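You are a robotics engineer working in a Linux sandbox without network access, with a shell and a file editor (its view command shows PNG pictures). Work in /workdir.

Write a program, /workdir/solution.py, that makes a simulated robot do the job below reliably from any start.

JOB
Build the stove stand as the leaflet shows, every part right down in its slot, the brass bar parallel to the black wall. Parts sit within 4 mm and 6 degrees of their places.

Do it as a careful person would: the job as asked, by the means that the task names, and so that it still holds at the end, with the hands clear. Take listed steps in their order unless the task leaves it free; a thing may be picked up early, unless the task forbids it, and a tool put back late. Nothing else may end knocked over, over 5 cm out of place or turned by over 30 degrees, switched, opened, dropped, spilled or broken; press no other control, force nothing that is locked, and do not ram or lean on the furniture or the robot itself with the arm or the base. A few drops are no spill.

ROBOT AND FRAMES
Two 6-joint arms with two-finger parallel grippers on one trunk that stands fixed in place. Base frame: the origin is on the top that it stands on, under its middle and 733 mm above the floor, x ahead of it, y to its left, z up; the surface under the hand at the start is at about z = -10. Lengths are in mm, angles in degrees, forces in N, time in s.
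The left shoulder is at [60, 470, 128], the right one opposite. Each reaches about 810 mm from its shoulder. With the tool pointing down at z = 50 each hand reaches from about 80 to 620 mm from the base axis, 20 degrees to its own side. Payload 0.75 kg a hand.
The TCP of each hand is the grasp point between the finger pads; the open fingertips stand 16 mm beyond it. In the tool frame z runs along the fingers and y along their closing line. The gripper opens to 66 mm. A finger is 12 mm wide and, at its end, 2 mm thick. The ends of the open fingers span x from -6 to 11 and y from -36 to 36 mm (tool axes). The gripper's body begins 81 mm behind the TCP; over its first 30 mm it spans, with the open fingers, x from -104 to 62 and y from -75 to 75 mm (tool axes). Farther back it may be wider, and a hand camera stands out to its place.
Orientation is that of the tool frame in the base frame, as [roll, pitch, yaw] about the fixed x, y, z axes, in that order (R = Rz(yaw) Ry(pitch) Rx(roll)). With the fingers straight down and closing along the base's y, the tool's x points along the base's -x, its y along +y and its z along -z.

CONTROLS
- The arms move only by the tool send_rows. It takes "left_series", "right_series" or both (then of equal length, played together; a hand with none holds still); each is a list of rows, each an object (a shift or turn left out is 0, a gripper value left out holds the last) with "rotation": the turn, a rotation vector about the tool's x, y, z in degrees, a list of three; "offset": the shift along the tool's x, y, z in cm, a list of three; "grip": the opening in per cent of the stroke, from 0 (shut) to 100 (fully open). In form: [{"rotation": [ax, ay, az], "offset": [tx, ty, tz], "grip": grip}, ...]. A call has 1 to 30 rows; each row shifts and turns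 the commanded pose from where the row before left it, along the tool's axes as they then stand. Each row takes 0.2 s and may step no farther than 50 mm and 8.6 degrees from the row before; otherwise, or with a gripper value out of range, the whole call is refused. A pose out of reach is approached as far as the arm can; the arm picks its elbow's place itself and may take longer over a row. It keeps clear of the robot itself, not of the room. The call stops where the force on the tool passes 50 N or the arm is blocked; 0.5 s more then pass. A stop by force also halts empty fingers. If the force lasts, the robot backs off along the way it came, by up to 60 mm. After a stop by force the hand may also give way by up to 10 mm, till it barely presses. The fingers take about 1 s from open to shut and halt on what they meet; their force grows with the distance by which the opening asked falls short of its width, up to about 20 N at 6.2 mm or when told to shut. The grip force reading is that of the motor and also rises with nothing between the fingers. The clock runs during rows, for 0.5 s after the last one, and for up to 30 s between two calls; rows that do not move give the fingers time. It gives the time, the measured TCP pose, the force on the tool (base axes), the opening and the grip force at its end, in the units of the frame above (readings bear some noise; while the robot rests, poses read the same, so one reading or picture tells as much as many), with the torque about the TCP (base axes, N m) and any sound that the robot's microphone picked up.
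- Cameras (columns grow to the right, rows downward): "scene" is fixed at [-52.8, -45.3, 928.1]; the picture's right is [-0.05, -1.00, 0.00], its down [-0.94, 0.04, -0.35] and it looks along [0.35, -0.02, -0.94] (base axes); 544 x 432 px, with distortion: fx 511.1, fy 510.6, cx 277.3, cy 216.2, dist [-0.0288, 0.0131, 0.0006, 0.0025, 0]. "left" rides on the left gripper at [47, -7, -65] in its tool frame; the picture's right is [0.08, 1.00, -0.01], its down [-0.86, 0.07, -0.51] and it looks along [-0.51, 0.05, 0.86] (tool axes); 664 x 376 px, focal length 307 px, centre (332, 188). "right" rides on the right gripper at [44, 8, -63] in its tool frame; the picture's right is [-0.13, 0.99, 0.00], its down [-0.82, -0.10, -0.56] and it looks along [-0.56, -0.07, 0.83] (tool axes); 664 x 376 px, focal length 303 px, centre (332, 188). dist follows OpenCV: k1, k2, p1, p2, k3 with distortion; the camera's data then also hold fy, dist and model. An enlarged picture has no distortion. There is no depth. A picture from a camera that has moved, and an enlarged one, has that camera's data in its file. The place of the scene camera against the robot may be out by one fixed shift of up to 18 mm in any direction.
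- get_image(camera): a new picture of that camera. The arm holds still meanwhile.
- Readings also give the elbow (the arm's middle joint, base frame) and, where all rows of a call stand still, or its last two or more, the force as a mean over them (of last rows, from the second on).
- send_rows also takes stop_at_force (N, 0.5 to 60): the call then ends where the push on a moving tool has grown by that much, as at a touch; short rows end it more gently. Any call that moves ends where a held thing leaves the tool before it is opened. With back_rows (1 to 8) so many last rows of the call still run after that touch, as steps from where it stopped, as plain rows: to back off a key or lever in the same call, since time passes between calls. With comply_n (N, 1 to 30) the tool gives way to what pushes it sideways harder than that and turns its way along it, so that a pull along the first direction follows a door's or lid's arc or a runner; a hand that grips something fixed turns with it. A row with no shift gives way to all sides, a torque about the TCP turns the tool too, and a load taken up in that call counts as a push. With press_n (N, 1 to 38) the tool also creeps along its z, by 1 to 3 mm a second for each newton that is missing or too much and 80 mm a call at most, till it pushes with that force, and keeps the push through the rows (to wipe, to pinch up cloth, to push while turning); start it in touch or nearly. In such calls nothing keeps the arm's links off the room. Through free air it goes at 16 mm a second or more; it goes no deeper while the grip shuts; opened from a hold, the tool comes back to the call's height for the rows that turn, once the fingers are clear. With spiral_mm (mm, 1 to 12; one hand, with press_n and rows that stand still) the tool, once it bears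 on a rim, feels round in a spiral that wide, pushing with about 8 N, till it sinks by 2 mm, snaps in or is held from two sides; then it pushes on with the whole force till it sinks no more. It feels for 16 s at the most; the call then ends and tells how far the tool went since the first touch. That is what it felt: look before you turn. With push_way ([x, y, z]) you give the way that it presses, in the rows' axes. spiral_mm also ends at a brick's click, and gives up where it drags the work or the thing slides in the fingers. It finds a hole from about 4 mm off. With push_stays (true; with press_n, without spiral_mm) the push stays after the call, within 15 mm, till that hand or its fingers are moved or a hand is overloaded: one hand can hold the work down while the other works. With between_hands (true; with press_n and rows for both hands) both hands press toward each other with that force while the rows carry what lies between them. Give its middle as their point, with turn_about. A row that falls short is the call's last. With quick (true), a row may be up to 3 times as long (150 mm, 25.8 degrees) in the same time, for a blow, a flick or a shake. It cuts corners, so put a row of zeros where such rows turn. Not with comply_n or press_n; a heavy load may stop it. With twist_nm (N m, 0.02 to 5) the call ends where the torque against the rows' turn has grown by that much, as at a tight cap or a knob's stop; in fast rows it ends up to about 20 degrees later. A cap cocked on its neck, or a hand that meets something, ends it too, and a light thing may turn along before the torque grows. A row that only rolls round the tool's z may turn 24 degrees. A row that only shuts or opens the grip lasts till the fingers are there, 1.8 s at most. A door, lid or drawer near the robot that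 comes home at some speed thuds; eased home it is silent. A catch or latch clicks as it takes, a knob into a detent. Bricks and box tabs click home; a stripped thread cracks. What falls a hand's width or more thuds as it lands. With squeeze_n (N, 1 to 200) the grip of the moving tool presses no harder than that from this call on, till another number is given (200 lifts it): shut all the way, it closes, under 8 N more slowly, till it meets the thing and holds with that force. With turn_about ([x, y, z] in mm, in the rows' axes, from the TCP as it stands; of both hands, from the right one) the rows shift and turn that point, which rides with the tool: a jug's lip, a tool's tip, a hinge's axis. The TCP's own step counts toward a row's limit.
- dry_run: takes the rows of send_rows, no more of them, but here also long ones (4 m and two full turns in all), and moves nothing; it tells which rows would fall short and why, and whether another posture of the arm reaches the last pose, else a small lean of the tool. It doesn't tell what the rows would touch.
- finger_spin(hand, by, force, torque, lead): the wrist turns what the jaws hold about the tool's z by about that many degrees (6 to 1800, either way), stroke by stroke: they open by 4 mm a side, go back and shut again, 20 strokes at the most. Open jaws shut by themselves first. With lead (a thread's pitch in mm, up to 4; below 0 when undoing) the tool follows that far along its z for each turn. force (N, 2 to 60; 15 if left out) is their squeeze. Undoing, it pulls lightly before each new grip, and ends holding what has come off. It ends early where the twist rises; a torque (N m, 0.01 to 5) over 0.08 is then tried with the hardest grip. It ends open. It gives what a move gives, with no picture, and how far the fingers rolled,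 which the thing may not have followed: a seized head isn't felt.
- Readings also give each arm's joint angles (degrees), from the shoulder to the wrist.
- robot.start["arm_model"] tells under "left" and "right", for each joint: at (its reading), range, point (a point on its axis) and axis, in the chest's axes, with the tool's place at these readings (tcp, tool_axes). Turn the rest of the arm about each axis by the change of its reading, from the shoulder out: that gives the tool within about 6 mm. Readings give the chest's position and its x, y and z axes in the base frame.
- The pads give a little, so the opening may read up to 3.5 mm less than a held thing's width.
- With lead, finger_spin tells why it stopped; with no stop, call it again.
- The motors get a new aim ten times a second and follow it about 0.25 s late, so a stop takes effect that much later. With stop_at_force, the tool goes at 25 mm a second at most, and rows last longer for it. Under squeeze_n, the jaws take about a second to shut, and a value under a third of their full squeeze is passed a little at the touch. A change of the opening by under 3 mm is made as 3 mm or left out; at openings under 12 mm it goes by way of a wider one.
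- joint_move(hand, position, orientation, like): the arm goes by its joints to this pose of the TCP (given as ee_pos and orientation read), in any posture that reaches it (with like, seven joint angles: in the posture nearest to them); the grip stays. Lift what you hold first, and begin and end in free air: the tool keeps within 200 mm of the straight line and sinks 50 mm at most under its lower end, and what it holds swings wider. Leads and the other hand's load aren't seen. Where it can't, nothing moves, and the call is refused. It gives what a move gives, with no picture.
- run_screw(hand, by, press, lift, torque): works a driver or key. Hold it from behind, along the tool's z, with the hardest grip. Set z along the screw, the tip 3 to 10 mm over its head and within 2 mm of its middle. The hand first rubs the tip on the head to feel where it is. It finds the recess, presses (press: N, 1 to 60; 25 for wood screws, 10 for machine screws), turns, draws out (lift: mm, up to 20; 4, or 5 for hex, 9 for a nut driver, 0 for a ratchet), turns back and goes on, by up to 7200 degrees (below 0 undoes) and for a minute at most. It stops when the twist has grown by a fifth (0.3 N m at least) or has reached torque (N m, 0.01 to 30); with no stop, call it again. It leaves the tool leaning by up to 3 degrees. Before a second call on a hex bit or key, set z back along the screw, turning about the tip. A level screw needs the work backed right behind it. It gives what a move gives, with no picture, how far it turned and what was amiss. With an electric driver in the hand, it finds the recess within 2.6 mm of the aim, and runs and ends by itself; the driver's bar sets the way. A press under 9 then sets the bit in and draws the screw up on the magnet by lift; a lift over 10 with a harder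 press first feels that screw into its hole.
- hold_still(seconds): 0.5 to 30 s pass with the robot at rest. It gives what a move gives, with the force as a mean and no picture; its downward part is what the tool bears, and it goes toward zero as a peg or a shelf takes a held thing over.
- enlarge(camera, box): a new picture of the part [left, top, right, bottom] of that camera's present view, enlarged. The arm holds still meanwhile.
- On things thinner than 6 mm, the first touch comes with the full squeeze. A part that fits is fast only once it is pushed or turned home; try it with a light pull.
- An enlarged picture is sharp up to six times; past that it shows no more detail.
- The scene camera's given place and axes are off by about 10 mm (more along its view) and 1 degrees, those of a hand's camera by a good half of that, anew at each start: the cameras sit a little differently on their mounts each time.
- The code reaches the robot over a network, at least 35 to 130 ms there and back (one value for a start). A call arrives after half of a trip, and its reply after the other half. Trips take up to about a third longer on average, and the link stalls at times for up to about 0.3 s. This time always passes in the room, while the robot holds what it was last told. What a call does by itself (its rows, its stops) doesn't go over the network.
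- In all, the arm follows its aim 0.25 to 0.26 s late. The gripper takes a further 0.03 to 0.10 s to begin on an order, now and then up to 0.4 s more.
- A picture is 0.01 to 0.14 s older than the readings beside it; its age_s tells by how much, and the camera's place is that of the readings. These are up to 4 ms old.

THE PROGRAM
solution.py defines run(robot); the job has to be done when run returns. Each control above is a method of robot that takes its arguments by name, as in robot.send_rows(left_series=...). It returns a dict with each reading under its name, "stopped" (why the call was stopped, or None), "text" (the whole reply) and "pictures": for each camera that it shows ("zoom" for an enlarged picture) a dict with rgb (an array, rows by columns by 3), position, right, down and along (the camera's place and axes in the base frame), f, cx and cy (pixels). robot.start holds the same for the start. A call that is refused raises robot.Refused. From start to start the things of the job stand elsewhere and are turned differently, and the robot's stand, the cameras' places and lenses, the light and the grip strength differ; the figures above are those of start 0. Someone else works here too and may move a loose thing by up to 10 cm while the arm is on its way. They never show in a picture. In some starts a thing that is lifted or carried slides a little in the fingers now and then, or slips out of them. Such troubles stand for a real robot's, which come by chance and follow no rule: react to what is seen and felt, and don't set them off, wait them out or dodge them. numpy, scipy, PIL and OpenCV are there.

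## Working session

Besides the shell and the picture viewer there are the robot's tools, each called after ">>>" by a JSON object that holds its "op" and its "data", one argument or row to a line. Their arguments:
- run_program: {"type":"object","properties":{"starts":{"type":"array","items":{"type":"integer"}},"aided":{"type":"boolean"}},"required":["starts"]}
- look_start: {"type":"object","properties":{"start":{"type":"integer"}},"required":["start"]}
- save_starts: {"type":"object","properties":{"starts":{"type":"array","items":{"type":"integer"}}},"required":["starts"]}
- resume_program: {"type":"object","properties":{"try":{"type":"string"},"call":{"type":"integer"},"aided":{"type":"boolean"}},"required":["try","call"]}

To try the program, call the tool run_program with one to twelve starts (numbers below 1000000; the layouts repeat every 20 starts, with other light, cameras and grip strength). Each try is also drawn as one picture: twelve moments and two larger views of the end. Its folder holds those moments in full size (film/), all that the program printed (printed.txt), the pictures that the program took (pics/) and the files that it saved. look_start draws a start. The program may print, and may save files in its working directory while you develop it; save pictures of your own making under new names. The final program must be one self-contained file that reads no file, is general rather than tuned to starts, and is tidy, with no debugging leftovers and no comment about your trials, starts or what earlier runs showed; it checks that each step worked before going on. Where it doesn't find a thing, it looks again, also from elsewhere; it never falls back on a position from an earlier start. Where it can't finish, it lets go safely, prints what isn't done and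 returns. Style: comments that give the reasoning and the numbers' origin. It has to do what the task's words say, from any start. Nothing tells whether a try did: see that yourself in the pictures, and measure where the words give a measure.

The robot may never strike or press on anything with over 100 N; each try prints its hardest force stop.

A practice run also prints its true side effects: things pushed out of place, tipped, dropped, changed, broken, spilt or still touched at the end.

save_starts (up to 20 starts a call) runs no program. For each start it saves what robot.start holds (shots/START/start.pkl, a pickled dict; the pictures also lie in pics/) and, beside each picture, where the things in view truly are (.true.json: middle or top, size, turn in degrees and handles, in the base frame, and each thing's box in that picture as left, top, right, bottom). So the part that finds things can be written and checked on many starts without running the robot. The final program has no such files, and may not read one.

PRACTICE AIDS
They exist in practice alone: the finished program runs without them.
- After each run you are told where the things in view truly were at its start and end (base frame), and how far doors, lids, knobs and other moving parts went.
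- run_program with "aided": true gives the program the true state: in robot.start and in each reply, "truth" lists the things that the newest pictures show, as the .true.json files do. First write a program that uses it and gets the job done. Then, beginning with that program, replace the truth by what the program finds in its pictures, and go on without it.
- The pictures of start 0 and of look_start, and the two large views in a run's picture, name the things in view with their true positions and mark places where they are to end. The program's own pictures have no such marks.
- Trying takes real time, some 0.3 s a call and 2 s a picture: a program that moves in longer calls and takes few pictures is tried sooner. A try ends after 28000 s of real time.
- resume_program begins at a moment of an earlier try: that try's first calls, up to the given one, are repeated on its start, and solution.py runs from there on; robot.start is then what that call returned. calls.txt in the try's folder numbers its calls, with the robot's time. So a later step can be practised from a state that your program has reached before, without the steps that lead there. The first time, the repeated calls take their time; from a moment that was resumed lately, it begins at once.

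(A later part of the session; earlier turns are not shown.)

```bash
cd /workdir && cat src/c_arm.py src/d_scene.py
```

```text
# ---------------------------------------------------------------- the arms

# Friction and sag about cancel on the way down. Going up they add, and leave the joints this far
# behind, as the readings show. The run-up to a pose is longer than that lag in each joint.
RISING = np.array([0, -1.0, -0.85, 0, 0.45, 0]) * DEG
LEAD = np.array([-0.15, -0.2, -0.3, -0.2, -0.1, -0.15]) * DEG
RUN_UP = np.array([1.5, -2.8, -2.2, 3, 2.2, 3]) * DEG


class Trouble(Exception):
    """A step didn't work."""


class Arm:
    """One arm with its camera.

    Joint angles are counted alike for both arms: swing, the upper arm's lean from upright, the
    elbow's bend, and the wrist's roll, bend and roll. A "true" pose is one with the calibration
    of the joints applied; the motors' readings and aims are without it.
    """

    def __init__(self, robot, side, readings):
        self.robot, self.side, self.readings = robot, side, readings
        model = robot.start["arm_model"][side]
        shoulder, elbow, wrist = np.array(model["point"])[[1, 3, 5]]
        self.shoulder = shoulder + robot.start["chest position"]
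        self.links = norm([elbow - shoulder, wrist - elbow, model["tcp"] - wrist], axis=1)
        self.outward = np.sign(self.shoulder[1])
        self.calibration = np.zeros(10)     # six joint offsets and the sag of joints 2 to 5
        self.aim = self.read()              # the commanded pose, which the robot doesn't report
        self.lead = LEAD.copy()             # by how much each joint's aim must exceed its goal
        picture = robot.start["pictures"][side]
        axes = Rotation.from_matrix(np.c_[picture["right"], picture["down"], picture["along"]])
        self.mount = inv(self.read()) @ pose(picture["position"], axes.as_matrix())
        self.lens = View(picture, np.eye(4), [])

    # ---- kinematics

    def forward(self, q):
        upper, fore, hand = self.links
        out = upper * np.sin(q[1]) + fore * np.sin(q[1] + q[2])
        up = upper * np.cos(q[1]) + fore * np.cos(q[1] + q[2])
        return (pose(self.shoulder) @ turn(Z, q[0]) @ shift(out, 0, up) @ turn(Y, q[1] + q[2])
                @ turn(Z, q[3]) @ turn(Y, q[4]) @ turn(Z, q[5]) @ shift(z=hand))

    def wrist(self, T):
        """The way from the shoulder to the wrist."""
        return T[:3, 3] - self.links[2] * T[:3, 2] - self.shoulder

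    def inverse(self, T):
        upper, fore, _ = self.links
        x, y, z = self.wrist(T)
        cosine = (x * x + y * y + z * z - upper ** 2 - fore ** 2) / (2 * upper * fore)
        bend = np.arccos(np.clip(cosine, -1, 1))
        lean = (np.arctan2(np.hypot(x, y), z)
                - np.arctan2(fore * np.sin(bend), upper + fore * np.cos(bend)))
        swing = np.arctan2(y, x)
        R = turn(Y, -lean - bend) @ turn(Z, -swing) @ T
        return np.array([swing, lean, bend, np.arctan2(R[1, 2], R[0, 2]),
                         np.arccos(np.clip(R[2, 2], -1, 1)), np.arctan2(R[2, 1], -R[2, 0])])

    @staticmethod
    def joint_error(q, calibration):
        """True minus read joint angles: an offset, and a sag that grows with the weight's lever."""
        fore = q[1] + q[2]
        hand = np.cos(fore) * np.cos(q[3]) * np.sin(q[4]) + np.sin(fore) * np.cos(q[4])
        levers = [0, (np.sin(q[1]) + np.sin(fore)) / 2, np.sin(fore) + 0.3 * hand,
                  -np.sin(fore) * np.sin(q[3]) * np.sin(q[4]), hand, 0]
        return calibration[:6] + np.r_[0, calibration[6:], 0] * levers

    def corrected(self, q):
        """Where the tool truly is at some joint readings."""
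        return self.forward(q + self.joint_error(q, self.calibration))

    def motors(self, T):
        """The joint readings at which the tool truly is at T."""
        q = self.inverse(T)
        rough = q - self.joint_error(q, self.calibration)
        return q - self.joint_error(rough, self.calibration)

    def strain(self, T):
        """How close a true pose comes to the arm's limits: 0 is easy, over 1 is out of reach."""
        if norm(self.wrist(T)) > self.links[:2].sum() - 6:
            return 1 + norm(self.wrist(T)) - self.links[:2].sum() + 6
        _, lean, bend, roll, nod, spin = self.motors(T) / DEG
        # Each joint's angle, where it gets uncomfortable, and its limit less a few degrees.
        ranges = [(lean, 68, 78), (bend, 45, 16), (bend, 135, 152), (nod, 35, 15), (nod, 112, 122),
                  (abs(roll), 70, 110), (abs(spin), 160, 170)]
        return max(0, *((angle - easy) / (limit - easy) for angle, easy, limit in ranges))

    def within_reach(self, T, strain=0.85):
        """T, leant outward as far as it takes for the wrist to get there."""
        axis = unit(np.cross(T[:3, 3] - self.shoulder, Z))
        leant = [about(T[:3, 3], turn(axis, angle * DEG)) @ T for angle in range(0, 61, 4)]
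        return min(leant, key=lambda U: max(self.strain(U), strain))

    def bearing(self, point):
        return np.arctan2(*(point - self.shoulder)[1::-1])

    def viewpoint(self, target, distance, lean=0, heading=0, spin=0):
        """The tool's pose at which the camera sees a target just clear of the fingertips.

        The tool leans outward, is turned about the vertical and spun about itself (degrees).
        """
        T = (turn(Z, self.bearing(target) + heading * DEG) @ turn(Y, -lean * DEG)
             @ turn(Z, spin * DEG) @ DOWN)
        ray = unit(FINGERTIP + 12 * X - self.mount[:3, 3])
        return pose(target - apply(T, self.mount[:3, 3] + distance * ray)) @ T

    def folded(self, swing=0, lean=10, radius=260):
        """A pose high up and near the shoulder, swung inward by some degrees."""
        return (pose(self.shoulder) @ turn(Z, -self.outward * swing * DEG) @ shift(radius, 0, 180)
                @ turn(Y, -lean * DEG) @ DOWN)

    # ---- readings

    def read(self):
        axes = Rotation.from_euler("xyz", self.readings[self.side + "_orientation"], degrees=True)
        return pose(self.readings[self.side + "_ee_pos"], axes.as_matrix())

    def joints(self):
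        return self.inverse(self.read())

    def pose(self):
        return self.corrected(self.joints())

    def gap(self):
        return self.readings[self.side + "_finger_gap"]

    def force(self):
        return np.array(self.readings[self.side + "_contact_force"])

    def would_see(self, T, points, cover=()):
        """The share of some points that the camera would show with the open hand at T."""
        view = self.lens.moved(T @ self.mount, finger_shape(STROKE, 3).at(inv(self.mount)).solids)
        return view.shows(points, cover).mean()

    def look(self, points=None, margin=0.0):
        """A picture of all that the camera sees, or enlarged on some points (base frame)."""
        camera = self.pose() @ self.mount
        size = self.lens.size
        middle, share = size / 2, 1.0
        if points is not None:
            local = apply(inv(camera), points)
            pixels = self.lens.project(np.vstack([local - margin * (X + Y),
                                                  local + margin * (X + Y)]))
            low, high = np.clip([pixels.min(axis=0), pixels.max(axis=0)], 0, size)
            share = max(1 / 6, *((high - low) / size))      # no sharper beyond six times
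            middle = np.clip((low + high) / 2, size * share / 2, size * (1 - share / 2))
        box = np.r_[middle - size * share / 2, middle + size * share / 2].round().astype(int)
        reply = self.robot.enlarge(camera=self.side, box=box.tolist())
        fingers = finger_shape(self.gap(), margin=0.6).at(inv(self.mount))
        return View(reply["pictures"]["zoom"], camera, fingers.solids)

    # ---- motion

    def send(self, rows):
        try:
            reply = self.robot.send_rows(**{self.side + "_series": rows})
        except self.robot.Refused as refusal:
            raise Trouble(f"a move was refused ({refusal})") from refusal
        self.readings.update(reply)
        return reply

    def rows(self, aims):
        steps = [untwist(inv(a) @ b) for a, b in zip([self.aim] + aims, aims)]
        return [{"offset": (s[:3] / 10).tolist(), "rotation": (s[3:] / DEG).tolist()}
                for s in steps]

    def reset_aim(self):
        """Rows are relative to the commanded pose; only this control sets it outright."""
        keys = {"position": "_ee_pos", "orientation": "_orientation", "like": "_joint angles"}
        self.aim = self.read()
        with suppress(self.robot.Refused):
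            self.readings.update(self.robot.joint_move(
                hand=self.side, **{k: self.readings[self.side + v] for k, v in keys.items()}))

    def follow(self, aims):
        """Sends one row per aim, and one at rest for the motors to catch up."""
        aims = aims + aims[-1:]
        for first in range(0, len(aims), 30):
            batch = aims[first:first + 30]
            reply = self.send(self.rows(batch))
            self.aim = batch[-1]
            if reply["stopped"] or "short by" in reply["text"]:
                self.reset_aim()
                if reply["stopped"]:
                    raise Trouble(reply["stopped"].split(";")[0])
                break

    @staticmethod
    def line(A, B, speed):
        """Aims along the straight way from A to B at a speed in mm/s; a row lasts 0.2 s."""
        way = untwist(inv(A) @ B)
        count = int(np.ceil(max(norm(way[:3]) / (0.2 * speed), norm(way[3:]) / (5 * DEG), 0.1)))
        return [blend(A, B, (i + 1) / count) for i in range(count)]

    def nudge(self, way, speed=35):
        """Shifts the aim. Straight down, this keeps the joints' friction as approach() left it."""
        end = self.forward(self.motors(pose(way) @ self.corrected(self.inverse(self.aim))))
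        self.follow(self.line(self.aim, end, speed))

    def lift(self, height):
        """Goes straight up from where the tool is."""
        ends = [self.forward(self.motors(T) + RISING)
                for T in (self.pose(), self.within_reach(shift(z=height) @ self.pose(), 1))]
        self.follow(self.line(self.aim, ends[0], 80) + self.line(*ends, 50))

    def approach(self, end, run_up):
        """Comes down to some joint aims in free air, each joint from the same side as ever.

        Friction then leaves the joints equally short each time, and the lead makes up for it.
        """
        aims = [self.forward(end + share * run_up) for share in (1, 0.7, 0.4, 0.17, 0)]
        self.follow(self.line(self.aim, aims[0], 130) + aims)

    def reach(self, T):
        self.approach(self.motors(T) + self.lead, RUN_UP)
        self.lead = np.clip(self.lead + 0.4 * (self.motors(T) - self.joints()), -DEG, DEG)

    def align(self, T, point, misfit):
        """Repeats the approach until misfit(), in which 1 stands for the play, is small enough.

        The first joint scatters most, so once it is near it is left stuck. The wrist then steers
        the point (tool frame) sideways and turns it about the vertical.
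        """
        def error(U):
            return np.r_[(apply(U, point) - apply(T, point))[:2], untwist(U @ inv(T))[5]]

        goal = self.motors(T)
        for _ in range(2):
            if abs(self.joints() - goal)[0] > 0.3 * DEG:
                self.reach(T)
        slopes = np.array([(error(self.corrected(goal + 1e-4 * e)) - error(self.corrected(goal)))
                           / 1e-4 for e in np.eye(6)]).T
        end = np.r_[self.joints()[0], (goal + self.lead)[1:]]
        expected = slopes[:, 0] * (end - goal)[0]
        for attempt in range(10):
            if misfit() < 0.75 + 0.07 * attempt and abs((self.pose() - T)[2, 3]) < 4:
                break
            end[3:] -= np.clip(np.linalg.solve(slopes[:, 3:], expected), -DEG, DEG)
            self.approach(end, RUN_UP * (0, 1, 1, 1, 1, 1))
            note("  align", error(self.pose()) * (1, 1, 1 / DEG), (self.pose() - T)[2, 3], misfit())
            expected = error(self.pose()) * max(0.35, 0.7 - 0.15 * attempt)

    def drag(self, path):
        """Pulls along true poses, and tells whether the load came along.

        The soft joints are aimed ahead by as much as they give way. The first one stalls when it is
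        8 degrees behind its aim, and a foot that slides freely takes 8 to 25 N.
        """
        lead, gain = self.lead, np.array([0.5, 0, 0, 0.8, 0.8, 0.8])
        for T in path + path[-1:]:
            ahead = np.clip(self.motors(T) + lead - self.joints(), -7 * DEG, 7 * DEG)
            self.follow(self.line(self.aim, self.forward(self.joints() + ahead), 50))
            lead = lead + gain * (self.motors(T) - self.joints())
            note("drag", d6(inv(T) @ self.pose()), lead / DEG, self.force())
            if norm(self.force()) > 30 or norm((self.pose() - T)[:3, 3]) > 25:
                return False
        return True

    def swing(self, *poses):
        """Moves through true poses joint by joint, which keeps to the joints' ranges."""
        knots = np.array([self.inverse(self.aim)] + [self.motors(T) + RISING for T in poses])
        fine = np.vstack([knots[:1]] + [np.linspace(a, b, 13)[1:]
                                        for a, b in zip(knots, knots[1:])])
        tools = [self.forward(q) for q in fine]
        steps = np.array([untwist(inv(a) @ b) for a, b in zip(tools, tools[1:])])
        # Eased in and out, the fastest row is 1.57 times the mean of 24 mm or 5 degrees.
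        cost = np.maximum(norm(steps[:, :3], axis=1) / 24, norm(steps[:, 3:], axis=1) / (5 * DEG))
        done = np.r_[0, np.cumsum(cost + 1e-9)]
        shares = (1 - np.cos(np.linspace(0, np.pi, int(done[-1]) + 4)[1:])) / 2
        path = np.array([np.interp(shares * done[-1], done, joint) for joint in fine.T]).T
        self.follow([self.forward(q) for q in path])

    def open_to(self, gap):
        self.send([{"grip": float(np.clip(100 * gap / STROKE, 0, 100))}, {}])


# ---------------------------------------------------------------- the workplace

class Thing:
    """A thing on the table, or one that rides on a site: the foot, a holder or a hand."""

    def __init__(self, name, scale, local, site=None):
        self.name, self.scale, self.local, self.site = name, scale, local, site
        self.grip = None        # the tool's pose in the thing's frame, as it was last taken
        self.slots = {}         # its place on each site that it came from or was brought to
        self.kind = name.split()[-1]
        self.shape = SHAPES[name].scaled(scale)
        self.height = self.shape.points[:, 2].max()
        self.round = self.kind in ("dish", "burner")
        self.flat = self.kind in ("wall", "bar")
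        # The turns after which the thing is as before. A post's two ends are alike, too.
        self.turns = turns(12 if self.round else 4 if self.kind in ("foot", "post") else 2)
        flip = about(self.height / 2 * Z, turn(X, np.pi))
        self.flips = [flip @ R for R in self.turns if self.kind == "post"]

    def pose(self):
        return self.site.pose() @ self.local if self.site else self.local

    def put(self, T, site=None):
        self.site, self.local = site, inv(site.pose()) @ T if site else T

    def placed(self):
        return self.shape.at(self.pose())

    def middle(self):
        return apply(self.pose(), self.height / 2 * Z)

    def lies(self):
        return bool(abs(self.pose()[2, 2]) < 0.7)

    def entry(self):
        return ENTRY[self.kind] * self.scale

    def width(self):
        """Between the fingers."""
        half = {"post": POST_HALF, "burner": BURNER_RADIUS, "dish": 0.5}.get(self.kind, PLATE_HALF)
        return 2 * half * self.scale

    def grips(self):
        """The tool's poses in the part's frame, with a cost. It may pitch between the pads."""
        s = self.scale
        # Where the fingertips go: along, across, and how far below the top. The dish can be as
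        # wide as the gripper opens, so it is taken by its rim. A bar is taken beside its lap.
        spots = {"dish": [(0, j * (DISH_RADIUS - 0.5) * s, 8 * s) for j in (-1, 1)],
                 "burner": [(0, 0, 19 * s)], "wall": [(0, 0, 30)],
                 "post": [(0, 0, 30)] + [(0, 0, 18), (0, 0, 42)] * self.lies(),
                 "bar": [(i * 18, 0, 10.5 * s) for i in (-1, 1)]}[self.kind]
        # To stand a part up, the hand leans one way to take it and the other way to put it down.
        pitches, beyond = (range(50, 80, 7), 3) if self.lies() else (range(0, 33, 8), 0)
        for (x, y, depth), size in product(spots, pitches):
            for pitch in {size, -size}:
                grip = (shift(x, y, self.height - depth) @ turn(Y, pitch * DEG) @ DOWN
                        @ pose(beyond * Z - FINGERTIP))
                yield (max(0, abs(pitch - 3) - pitches[0]) / 25) ** 2 + (depth != spots[0][2]), grip


class Scene:
    """What is known of the arms and the things, and how to move and look among them."""

    def __init__(self, robot):
        readings = dict(robot.start)
        self.arms = [Arm(robot, side, readings) for side in ("left", "right")]
        self.things, self.fixtures = [], list(ROBOT_STANDS)
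        self.lost = []          # things whose pose is only where they were last
        self.steps = []         # the name and the seat of each part, in the leaflet's order
        self.built = {}         # the seat of each part that is done
        self.foot, self.scale, self.table = None, 1.0, -5.0

    def other(self, arm):
        return self.arms[arm is self.arms[0]]

    def nearest_arm(self, point):
        """The arm that is nearest to a point, unless it has its hand full."""
        return min(self.arms, key=lambda arm: (len(self.on(arm)), norm(point - arm.shoulder)))

    def on(self, site):
        return [thing for thing in self.things if thing.site is site]

    def supply(self, name):
        """The parts of a name to choose from. One that has left its holder has to come next."""
        parts = [thing for thing in self.things if thing.name == name and thing not in self.built]
        return [part for part in parts if part.site in (None, self.foot, *self.arms)] or parts

    def lose(self, thing):
        """Notes that a thing has to be searched for, and gives the reason to stop the step."""
        thing.put(thing.pose())
        if thing not in self.lost:
            self.lost.append(thing)
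        return Trouble(f"the {thing.name} isn't where it should be")

    # ---- keeping clear

    def hand(self, arm):
        """The gripper with what it holds, in the tool frame."""
        return sum((part.shape.at(part.local) for part in self.on(arm)), gripper_shape(arm.gap()))

    def limb(self, arm, T):
        """The hand and the forearm at a pose of the tool."""
        swing, lean, bend, *_ = arm.inverse(T)
        elbow = (pose(arm.shoulder) @ turn(Z, swing) @ turn(Y, lean) @ shift(z=arm.links[0])
                 @ turn(Y, bend))
        return self.hand(arm).at(T) + FOREARM.at(elbow)

    def obstacles(self, *without, bare=False):
        """The things' shapes and, unless bare, the fixtures' generous ones."""
        gone = {*without, *self.lost, *self.arms}
        things = [thing.placed() for thing in self.things if not {thing, thing.site} & gone]
        return things if bare else self.fixtures + things

    def room(self, shape, obstacles):
        """How far a shape stays from the table and from the obstacles, up to 30 mm."""
        return min(shape.points[:, 2].min() - self.table, distance(shape, obstacles))

    def route(self, arm, goal):
        """The lowest way through free air to a pose, and whether the other arm is in that way."""
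        start, hand, obstacles = arm.pose(), self.hand(arm), self.obstacles()
        # The arm strays by up to 22 mm; only at its ends may the way be tighter than that.
        enough = min(22, *(self.room(hand.at(T), obstacles) - 2 for T in (start, goal)))
        options = []
        for height in (0, 150, 200, 250, 300):
            route = [arm.within_reach(shift(z=height - T[2, 3]) @ T)
                     for T in (start, goal) if T[2, 3] < height] + [goal]
            knots = [arm.inverse(T) for T in [start] + route]
            way = [arm.forward(q) for a, b in zip(knots, knots[1:])
                   for q in np.linspace(a, b, 2 + int(abs(b - a) @ JOINT_LEVERS / 25))]
            rooms = [self.room(hand.at(T), obstacles) for T in way]
            options.append((min(*rooms, enough), height, route, way))
            if min(rooms) >= enough and min(rooms[3:-3], default=22) >= 22:
                break
        room, height, route, way = max(options)
        partner = self.limb(self.other(arm), self.other(arm).pose())
        gaps = [distance(self.limb(arm, T), [partner]) for T in way[::2] + way[-1:]]
        note("route", arm.side, height, room, min(gaps))
        return route, min(gaps) < min(25, gaps[0] - 2)

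    def travel(self, arm, goal):
        route, blocked = self.route(arm, goal)
        if blocked:
            partner = self.other(arm)
            partner.swing(*self.route(partner, partner.folded())[0])
        arm.swing(*route)
        if norm((arm.pose() - goal)[:3, 3]) > 45:
            raise Trouble(f"the {arm.side} arm didn't get through")

    def park(self, arm):
        if norm((arm.pose() - arm.folded())[:3, 3]) > 45:
            self.travel(arm, arm.folded())

    def rise(self, arm):
        """Goes straight up till the hand, with what it holds, is clear of everything."""
        for _ in range(4):
            if self.room(self.hand(arm).at(arm.pose()), self.obstacles()) < 10:
                arm.lift(42)

    # ---- looking

    def look(self, arm, things=(), margin=12):
        points = np.vstack([thing.placed().points for thing in things]) if things else None
        view = arm.look(points, margin)
        partner = self.other(arm)
        view.fingers += gripper_shape(partner.gap()).at(inv(view.camera) @ partner.pose()).solids
        return view

    def face(self, arm, point, heading=0):
        """Takes a hand to where its camera looks down on the table around a point."""
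        point = np.r_[point[:2], self.table]
        hand, obstacles, around = self.hand(arm), self.obstacles(), point + circle(125, 50, 24)

        def cost(T):
            return (3 * max(arm.strain(T), 0.85) - self.room(hand.at(T), obstacles) / 30
                    - min(arm.would_see(T, around), 0.9))

        choices = [arm.within_reach(arm.viewpoint(point, far, lean, heading + aside))
                   for aside, far, lean in product((0, 35, -35), (310, 380), (10, 25, -5, -20))]
        self.travel(arm, min(choices, key=cost))

    def doubt(self, thing, aside, yaw):
        """The spread of a loose thing's pose. One that has fallen onto another may lean."""
        axes = abs(thing.pose()[:3, :3].T)
        leans = thing.lies() and thing.middle()[2] > self.table + thing.width() / 2 + 7
        height, tilt = (6, 9) if leans else (3, 0.6)
        return spread(*axes @ (aside, aside, height),
                      *axes @ (tilt, tilt, yaw) * (1, 1, 0.01 if thing.round else 1))

    def fit(self, thing, sigma, views, guess=None, without=None):
        """Fits a thing together with the parts that sit in it."""
        riders = [part for part in self.on(thing) if part is not without]
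        shape = sum((part.shape.at(part.local).thinned(3) for part in riders), thing.shape)
        cover = [planes for other in self.things if other not in [thing, *riders, *self.lost]
                 for planes in other.placed().solids]
        fit = Fit(shape, thing.pose() if guess is None else guess, sigma, views, cover)
        show(thing.name, fit)
        return fit
```

```bash
cd /workdir && for f in runs/*/log.txt; do if grep -q "left the tool" $f; then echo "== $f"; grep -B8 "REPLY.*left the tool" $f | grep -E "shut|REPLY|TESTDROP|route" | cut -c1-110; fi; done; sed -n 1,338p src/a_geom.py
```

```text
== runs/019_start52/log.txt
[193] shut [ 0.84 -0.39  0.36 -0.1  -0.01 -0.17] 16.2 16.71
[195] REPLY stopped in row 6 (left hand): the held thing left the tool; the commanded pose is now the measured
== runs/021_start72/log.txt
[149] route left 0 21.55 30
[157] shut [-0.22 -0.82  0.05  0.19 -0.38  0.1 ] 16.2 16.72
[158] REPLY 270.3 stopped in row 7 (left hand): the held thing left the tool; the commanded pose is now the me
== runs/025_start70/log.txt
[83] route left 0 22 30
[90] shut [-0.5  -0.32 -1.44  0.03 -0.24 -0.42] 0.6 0.89
[91] REPLY 174.7 stopped in row 5 (left hand): the held thing left the tool; the commanded pose is now the mea
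== runs/026_start82/log.txt
[393] route right 150 17.36 30
[401] shut [-0.35 -0.64  0.08  0.21  0.13 -0.09] 1.9 2.54
[402] REPLY 633.8 stopped in row 7 (right hand): the held thing left the tool; the commanded pose is now the m
== runs/026_start89/log.txt
[387] route right 150 22 30
[396] shut [-1.42 -1.26 -0.48 -0.1   0.05 -0.4 ] 1.2 2.29
[397] route right 150 22 30
[398] REPLY 628.5 stopped in row 7 (right hand): the held thing left the tool; the commanded pose is now the m
"""Builds the stove stand: dish, burner, posts, red walls, black wall, brass bar, steel bar.

The fits leave about half a millimetre, while the arms are read millimetres and degrees off. So
everything is measured against the work itself, by fitting the parts' edges to the pictures of the
two hand cameras: one hand carries a part while the other watches from the side.

Lengths are in mm. A pose is a 4 x 4 matrix; a twist is a shift followed by a rotation vector.
"""
from collections import namedtuple
from contextlib import suppress
from copy import copy
from functools import cached_property
from itertools import islice, product

import cv2
import numpy as np
from numpy.linalg import inv, norm
from scipy.optimize import least_squares
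from scipy.spatial import ConvexHull
from scipy.spatial.transform import Rotation

DEG = np.pi / 180
X, Y, Z = np.eye(3)


# ---------------------------------------------------------------- geometry

def pose(position=(0, 0, 0), axes=np.eye(3)):
    T = np.eye(4)
    T[:3, :3], T[:3, 3] = axes, position
    return T


def shift(x=0, y=0, z=0):
    return pose((x, y, z))


def twist(v):
    return pose(v[:3], cv2.Rodrigues(np.array(v[3:], float))[0])


def untwist(T):
    return np.r_[T[:3, 3], Rotation.from_matrix(T[:3, :3]).as_rotvec()]


def turn(axis, angle):
    return twist(np.concatenate([(0, 0, 0), axis * angle]))


def about(point, T):
    """The motion T with its centre of rotation at a point."""
    return pose(point) @ T @ pose(-np.asarray(point))


def apply(T, points):
    return points @ T[:3, :3].T + T[:3, 3]


def blend(A, B, share):
    """The pose that lies a share of the straight way from A to B."""
    return A @ twist(share * untwist(inv(A) @ B))


def turns(count):
    """Equal turns about z that make up a full one."""
    return [turn(Z, 2 * np.pi * k / count) for k in range(count)]


def angle_between(A, B):
    return norm(untwist(inv(A) @ B)[3:])


def yaw_of(T):
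    return np.arctan2(T[1, 0], T[0, 0])


def unit(v):
    return v / (norm(v, axis=-1, keepdims=True) + 1e-12)


def spread(x, y, z, roll, pitch, yaw):
    """Standard deviations of a pose along and about its own axes, from mm and degrees."""
    return np.array([x, y, z, roll * DEG, pitch * DEG, yaw * DEG])


def rectangle(half_x, half_y, z, x=0, y=0):
    signs = [(-1, -1), (1, -1), (1, 1), (-1, 1), (-1, -1)]
    return np.array([(x + i * half_x, y + j * half_y, z) for i, j in signs], float)


def circle(radius, z, sides=60):
    angles = np.linspace(0, 2 * np.pi, sides + 1)
    return np.c_[radius * np.cos(angles), radius * np.sin(angles), np.full(sides + 1, z)]


def solid(*outlines):
    """The convex hull of some outlines, as planes (a, b, c, d) that are negative inside."""
    return np.unique(ConvexHull(np.vstack(outlines)).equations.round(6), axis=0)


def block(half_x, half_y, bottom, top, x=0, y=0):
    return solid(rectangle(half_x, half_y, bottom, x, y), rectangle(half_x, half_y, top, x, y))


def clearance(points, solids):
    """About how far the nearest of the points stays from the solids; negative inside."""
    return min((points @ s[:, :3].T + s[:, 3]).max(axis=1).min() for s in solids)


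def hidden(points, eye, solids):
    """Which points have a solid between them and the eye."""
    result = np.zeros(len(points), bool)
    for planes in solids:
        # Solids count as 0.1 mm smaller, so that an edge isn't hidden by the face that it lies on.
        near = points @ planes[:, :3].T + planes[:, 3] + 0.1
        slope = eye @ planes[:, :3].T + planes[:, 3] + 0.1 - near
        crossing = -near / np.where(slope == 0, 1e-9, slope)
        enters = np.where(slope < 0, crossing, 0).max(axis=1)
        leaves = np.where(slope >= 0, crossing, 1).min(axis=1)
        result |= enters < leaves
    return result


class Shape:
    """Points along a thing's edges, the edges' directions there, and its bulk as convex solids."""

    def __init__(self, points=(), directions=(), solids=()):
        self.points = np.reshape(points, (-1, 3))
        self.directions = np.reshape(directions, (-1, 3))
        self.solids = list(solids)

    @classmethod
    def drawn(cls, lines, solids, step):
        points, directions = [], []
        for line in lines:
            for a, b in zip(line[:-1], line[1:]):
                count = max(1, round(norm(b - a) / step))
                points += [a + (b - a) * (i + 0.5) / count for i in range(count)]
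                directions += [unit(b - a)] * count
        return cls(points, directions, solids)

    @cached_property
    def bounds(self):
        return self.points.min(axis=0), self.points.max(axis=0)

    def at(self, T):
        back = inv(T)
        return Shape(apply(T, self.points), self.directions @ T[:3, :3].T,
                     [s @ back for s in self.solids])

    def scaled(self, factor):
        return Shape(self.points * factor, self.directions,
                     [s * (1, 1, 1, factor) for s in self.solids])

    def grown(self, margin):
        return Shape(self.points, self.directions, [s - (0, 0, 0, margin) for s in self.solids])

    def thinned(self, step):
        return Shape(self.points[::step], self.directions[::step], self.solids)

    def __add__(self, other):
        return Shape(np.vstack([self.points, other.points]),
                     np.vstack([self.directions, other.directions]), self.solids + other.solids)


def distance(shape, others):
    """How far a shape stays from some others, up to 30 mm."""
    result = 30
    for other in others:
        if np.all(np.maximum(shape.bounds[0] - other.bounds[1],
                             other.bounds[0] - shape.bounds[1]) < 30):
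            result = min(result, clearance(shape.points, other.solids),
                         clearance(other.points, shape.solids))
    return result


# ---------------------------------------------------------------- the kit

# The proportions are measured in enlarged pictures, for a foot 150 wide. The kit's size varies
# as a whole and is found at run time. Each thing's origin is the middle of its underside.
FOOT_TOP = 24
SOCKET_OFFSET = 52
SOCKET_FLOOR = 5
RECESS_FLOOR = 18
DISH_RADIUS, DISH_HEIGHT, DISH_FLOOR = 29, 16, 2
BURNER_RADIUS, BURNER_HEIGHT = 26.5, 36
POST_HALF, POST_HEIGHT = 9, 93
WALL_HALF, WALL_HEIGHT, NOTCH_DEPTH = 47, 70, 12
BAR_HALF, BAR_HEIGHT = 64, 22
PLATE_HALF = 1.25
POST_SLOTS = (-75, -25, 25, 75)
PLATE_SLOTS = (-95, -57, -19, 19, 57, 95)
SLOT_FLOOR = {"post": 6, "wall": 6, "bar": 12}
CORNERS = list(product((-1, 1), repeat=2))


def foot_shape():
    sockets = [rectangle(9.4, 9.4, FOOT_TOP, i * SOCKET_OFFSET, j * SOCKET_OFFSET)
               for i, j in CORNERS]
    return (Shape.drawn([rectangle(74.9, 74.9, FOOT_TOP), circle(30, FOOT_TOP)],
                        [block(75, 75, 0, FOOT_TOP)], 4)
            + Shape.drawn(sockets, [], 2))


def holder_shape(half_x, half_y, height):
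    top = rectangle(half_x, half_y, height)
    uprights = [np.array([p, p * (1, 1, 0)]) for p in top[:4]]
    return Shape.drawn([top, top * (1, 1, 0), *uprights], [block(half_x, half_y, 0, height)], 4)


def dish_shape():
    lines = [circle(DISH_RADIUS, DISH_HEIGHT), circle(DISH_RADIUS - 1, DISH_HEIGHT),
             circle(DISH_RADIUS, 0)]
    return Shape.drawn(lines, [solid(lines[0], lines[2])], 3)


def burner_shape():
    lines = [circle(20.5, BURNER_HEIGHT), circle(BURNER_RADIUS, 28), circle(BURNER_RADIUS, 5)]
    return Shape.drawn(lines, [solid(*(line[::2] for line in lines))], 3)


def post_shape():
    """A square bar with a groove 3.7 wide and 5 deep down each side."""
    h, lip, core = POST_HALF, 1.85, POST_HALF - 5
    side = np.array([(h, -h, 0), (h, -lip, 0), (core, -lip, 0), (core, lip, 0), (h, lip, 0),
                     (h, h, 0)])
    up = Z * POST_HEIGHT
    lines = [side, side + up] + [np.array([p, p + up]) for p in side[[0, 1, 4]]]
    solids = [block((h - lip) / 2, (h - lip) / 2, 0, POST_HEIGHT, i * (h + lip) / 2,
                    j * (h + lip) / 2) for i, j in CORNERS]
    return Shape.drawn([apply(R, line) for R in turns(4) for line in lines],
                       solids + [block(core, core, 0, POST_HEIGHT)], 2)


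def plate_shape(half_profile, half_length, height):
    """A plate along x, from the right half of its outline as (x, z)."""
    half = np.array([(x, PLATE_HALF, z) for x, z in half_profile])
    lines = [half * (i, j, 1) for i, j in CORNERS]
    lines += [np.array([(i * half_length, y, z) for y in (-PLATE_HALF, PLATE_HALF)])
              for i in (-1, 1) for z in (0, height)]
    return Shape.drawn(lines, [block(half_length, PLATE_HALF, 0, height)], 1.6)


def wall_shape(port):
    h = WALL_HEIGHT
    under = [(24, 0)] if port else [(0, 0)]
    notch = [(4.9, h), (1.9, h - 3), (1.9, h - NOTCH_DEPTH), (0, h - NOTCH_DEPTH)]
    return plate_shape(under + [(WALL_HALF, 0), (WALL_HALF, h)] + notch, WALL_HALF, h)


def bar_shape(lap_on_top):
    """A bar with four teeth at each end of its top, and a lap half way through its middle."""
    h = BAR_HEIGHT
    teeth = [p for x in (56, 46, 36, 26) for p in ((x + 3, h), (x, h - 2), (x - 3, h))]
    rest = [(BAR_HALF, 0), (BAR_HALF, h)] + teeth
    if lap_on_top:
        profile = [(0, 0)] + rest + [(3.9, h), (1.8, h - 2), (1.8, h / 2), (0, h / 2)]
    else:
        profile = [(0, h / 2), (1.8, h / 2), (1.8, 2), (3.9, 0)] + rest + [(0, h)]
    return plate_shape(profile, BAR_HALF, h)


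SHAPES = {
    "foot": foot_shape(),
    "post holder": holder_shape(105, 30, 22),
    "plate holder": holder_shape(115, 75, 20),
    "dish": dish_shape(),
    "burner": burner_shape(),
    "post": post_shape(),
    "red wall": wall_shape(port=False),
    "black wall": wall_shape(port=True),
    "brass bar": bar_shape(lap_on_top=True),
    "steel bar": bar_shape(lap_on_top=False),
}

# How far above its seat a part begins to enter it, and its play while it stands in a slot.
ENTRY = {"dish": FOOT_TOP - RECESS_FLOOR, "burner": DISH_HEIGHT - DISH_FLOOR,
         "post": FOOT_TOP - SOCKET_FLOOR, "wall": SOCKET_FLOOR + POST_HEIGHT - FOOT_TOP,
         "bar": NOTCH_DEPTH}
# How far a part's ends lie from its middle, and how much they may be off along and across it.
SLACK = {"dish": (0, .8, .8), "burner": (0, 1.2, 1.2), "post": (POST_HALF, .7, .7),
         "wall": (WALL_HALF, 1, .6), "bar": (SOCKET_OFFSET, .6, .8)}
PLAY = {"dish": spread(1, 1, 2, 2, 2, .1), "burner": spread(1.5, 1.5, 2, 2, 2, .1),
        "post": spread(1, 1, 1, 1, 1, 4), "wall": spread(1.5, 1, 1, 2.5, .5, .7),
        "bar": spread(1.5, 1, 1, 3, .5, .7)}


# ---------------------------------------------------------------- the gripper

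STROKE = 66
FINGERTIP = np.array([2.5, 0, 16])      # middle of the fingers' ends in the tool frame
JOINT_LEVERS = np.array([500, 400, 300, 200, 200, 100])     # the hand's way per radian, roughly
DOWN = turn(Y, np.pi)                   # fingers straight down, camera towards the base's -x


def finger_shape(gap, margin=0.0):
    """The two wedges as the hand's own camera sees them; the slopes are fitted to its pictures."""
    lines, solids = [], []
    for side in (-1, 1):
        mirror = np.array([1, side, 1])
        near, far = np.array([(7.5, gap / 2 - 0.13, 16), (-2.45, gap / 2 - 0.13, 16)])
        outer = near + 1.67 * Y
        lines += [np.array(line) * mirror for line in (
            (near, far), (outer, outer + 14 * np.array([0.2, 0.44, -1])),
            (far, far + 22 * np.array([-0.36, 0.1, -1])))]
        tip = rectangle(5 + margin, 0.9 + margin, 16 + margin, 2.5, gap / 2 + 0.8)
        root = rectangle(32 + margin, 22 + margin, -81, -5, gap / 2 + 22)
        solids.append(solid(tip * mirror, root * mirror))
    return Shape.drawn(lines, solids, 1)


def gripper_body():
    """The finger rails across y, the bracket along x, the camera under its end, and the wrist."""
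    boxes = [(30, 75, -120, -81, 0), (88, 28, -160, -81, -26), (16, 20, -81, -55, 50),
             (32, 40, -215, -160, 0)]
    lines = [rectangle(x, y, z, middle) for x, y, *ends, middle in boxes for z in ends]
    return Shape.drawn(lines, [block(*box) for box in boxes], 12)


GRIPPER_BODY = gripper_body()


def gripper_shape(gap):
    return finger_shape(gap).thinned(3) + GRIPPER_BODY


def bulk(*outlines):
    return Shape.drawn(outlines, [solid(*outlines)], 15)


FOREARM = bulk(*(rectangle(42, 48, z) for z in range(-40, 341, 38)))     # from the elbow on
# The robot's own standing parts: the scene camera's pole with its base, which leans back from the
# origin, and each arm's base plate and column.
ROBOT_STANDS = [bulk(circle(60, -10, 12), circle(45, 130, 12)),
                bulk(circle(30, 130, 12), circle(30, 450, 12) - 80 * X)] + [
    shape.at(shift(y=side * 470)) for side in (-1, 1) for shape in (
        bulk(rectangle(155, 123, -10, 5), rectangle(155, 123, 15, 5)),
        bulk(circle(75, 0, 12), circle(75, 170, 12)).at(shift(60)))]
```

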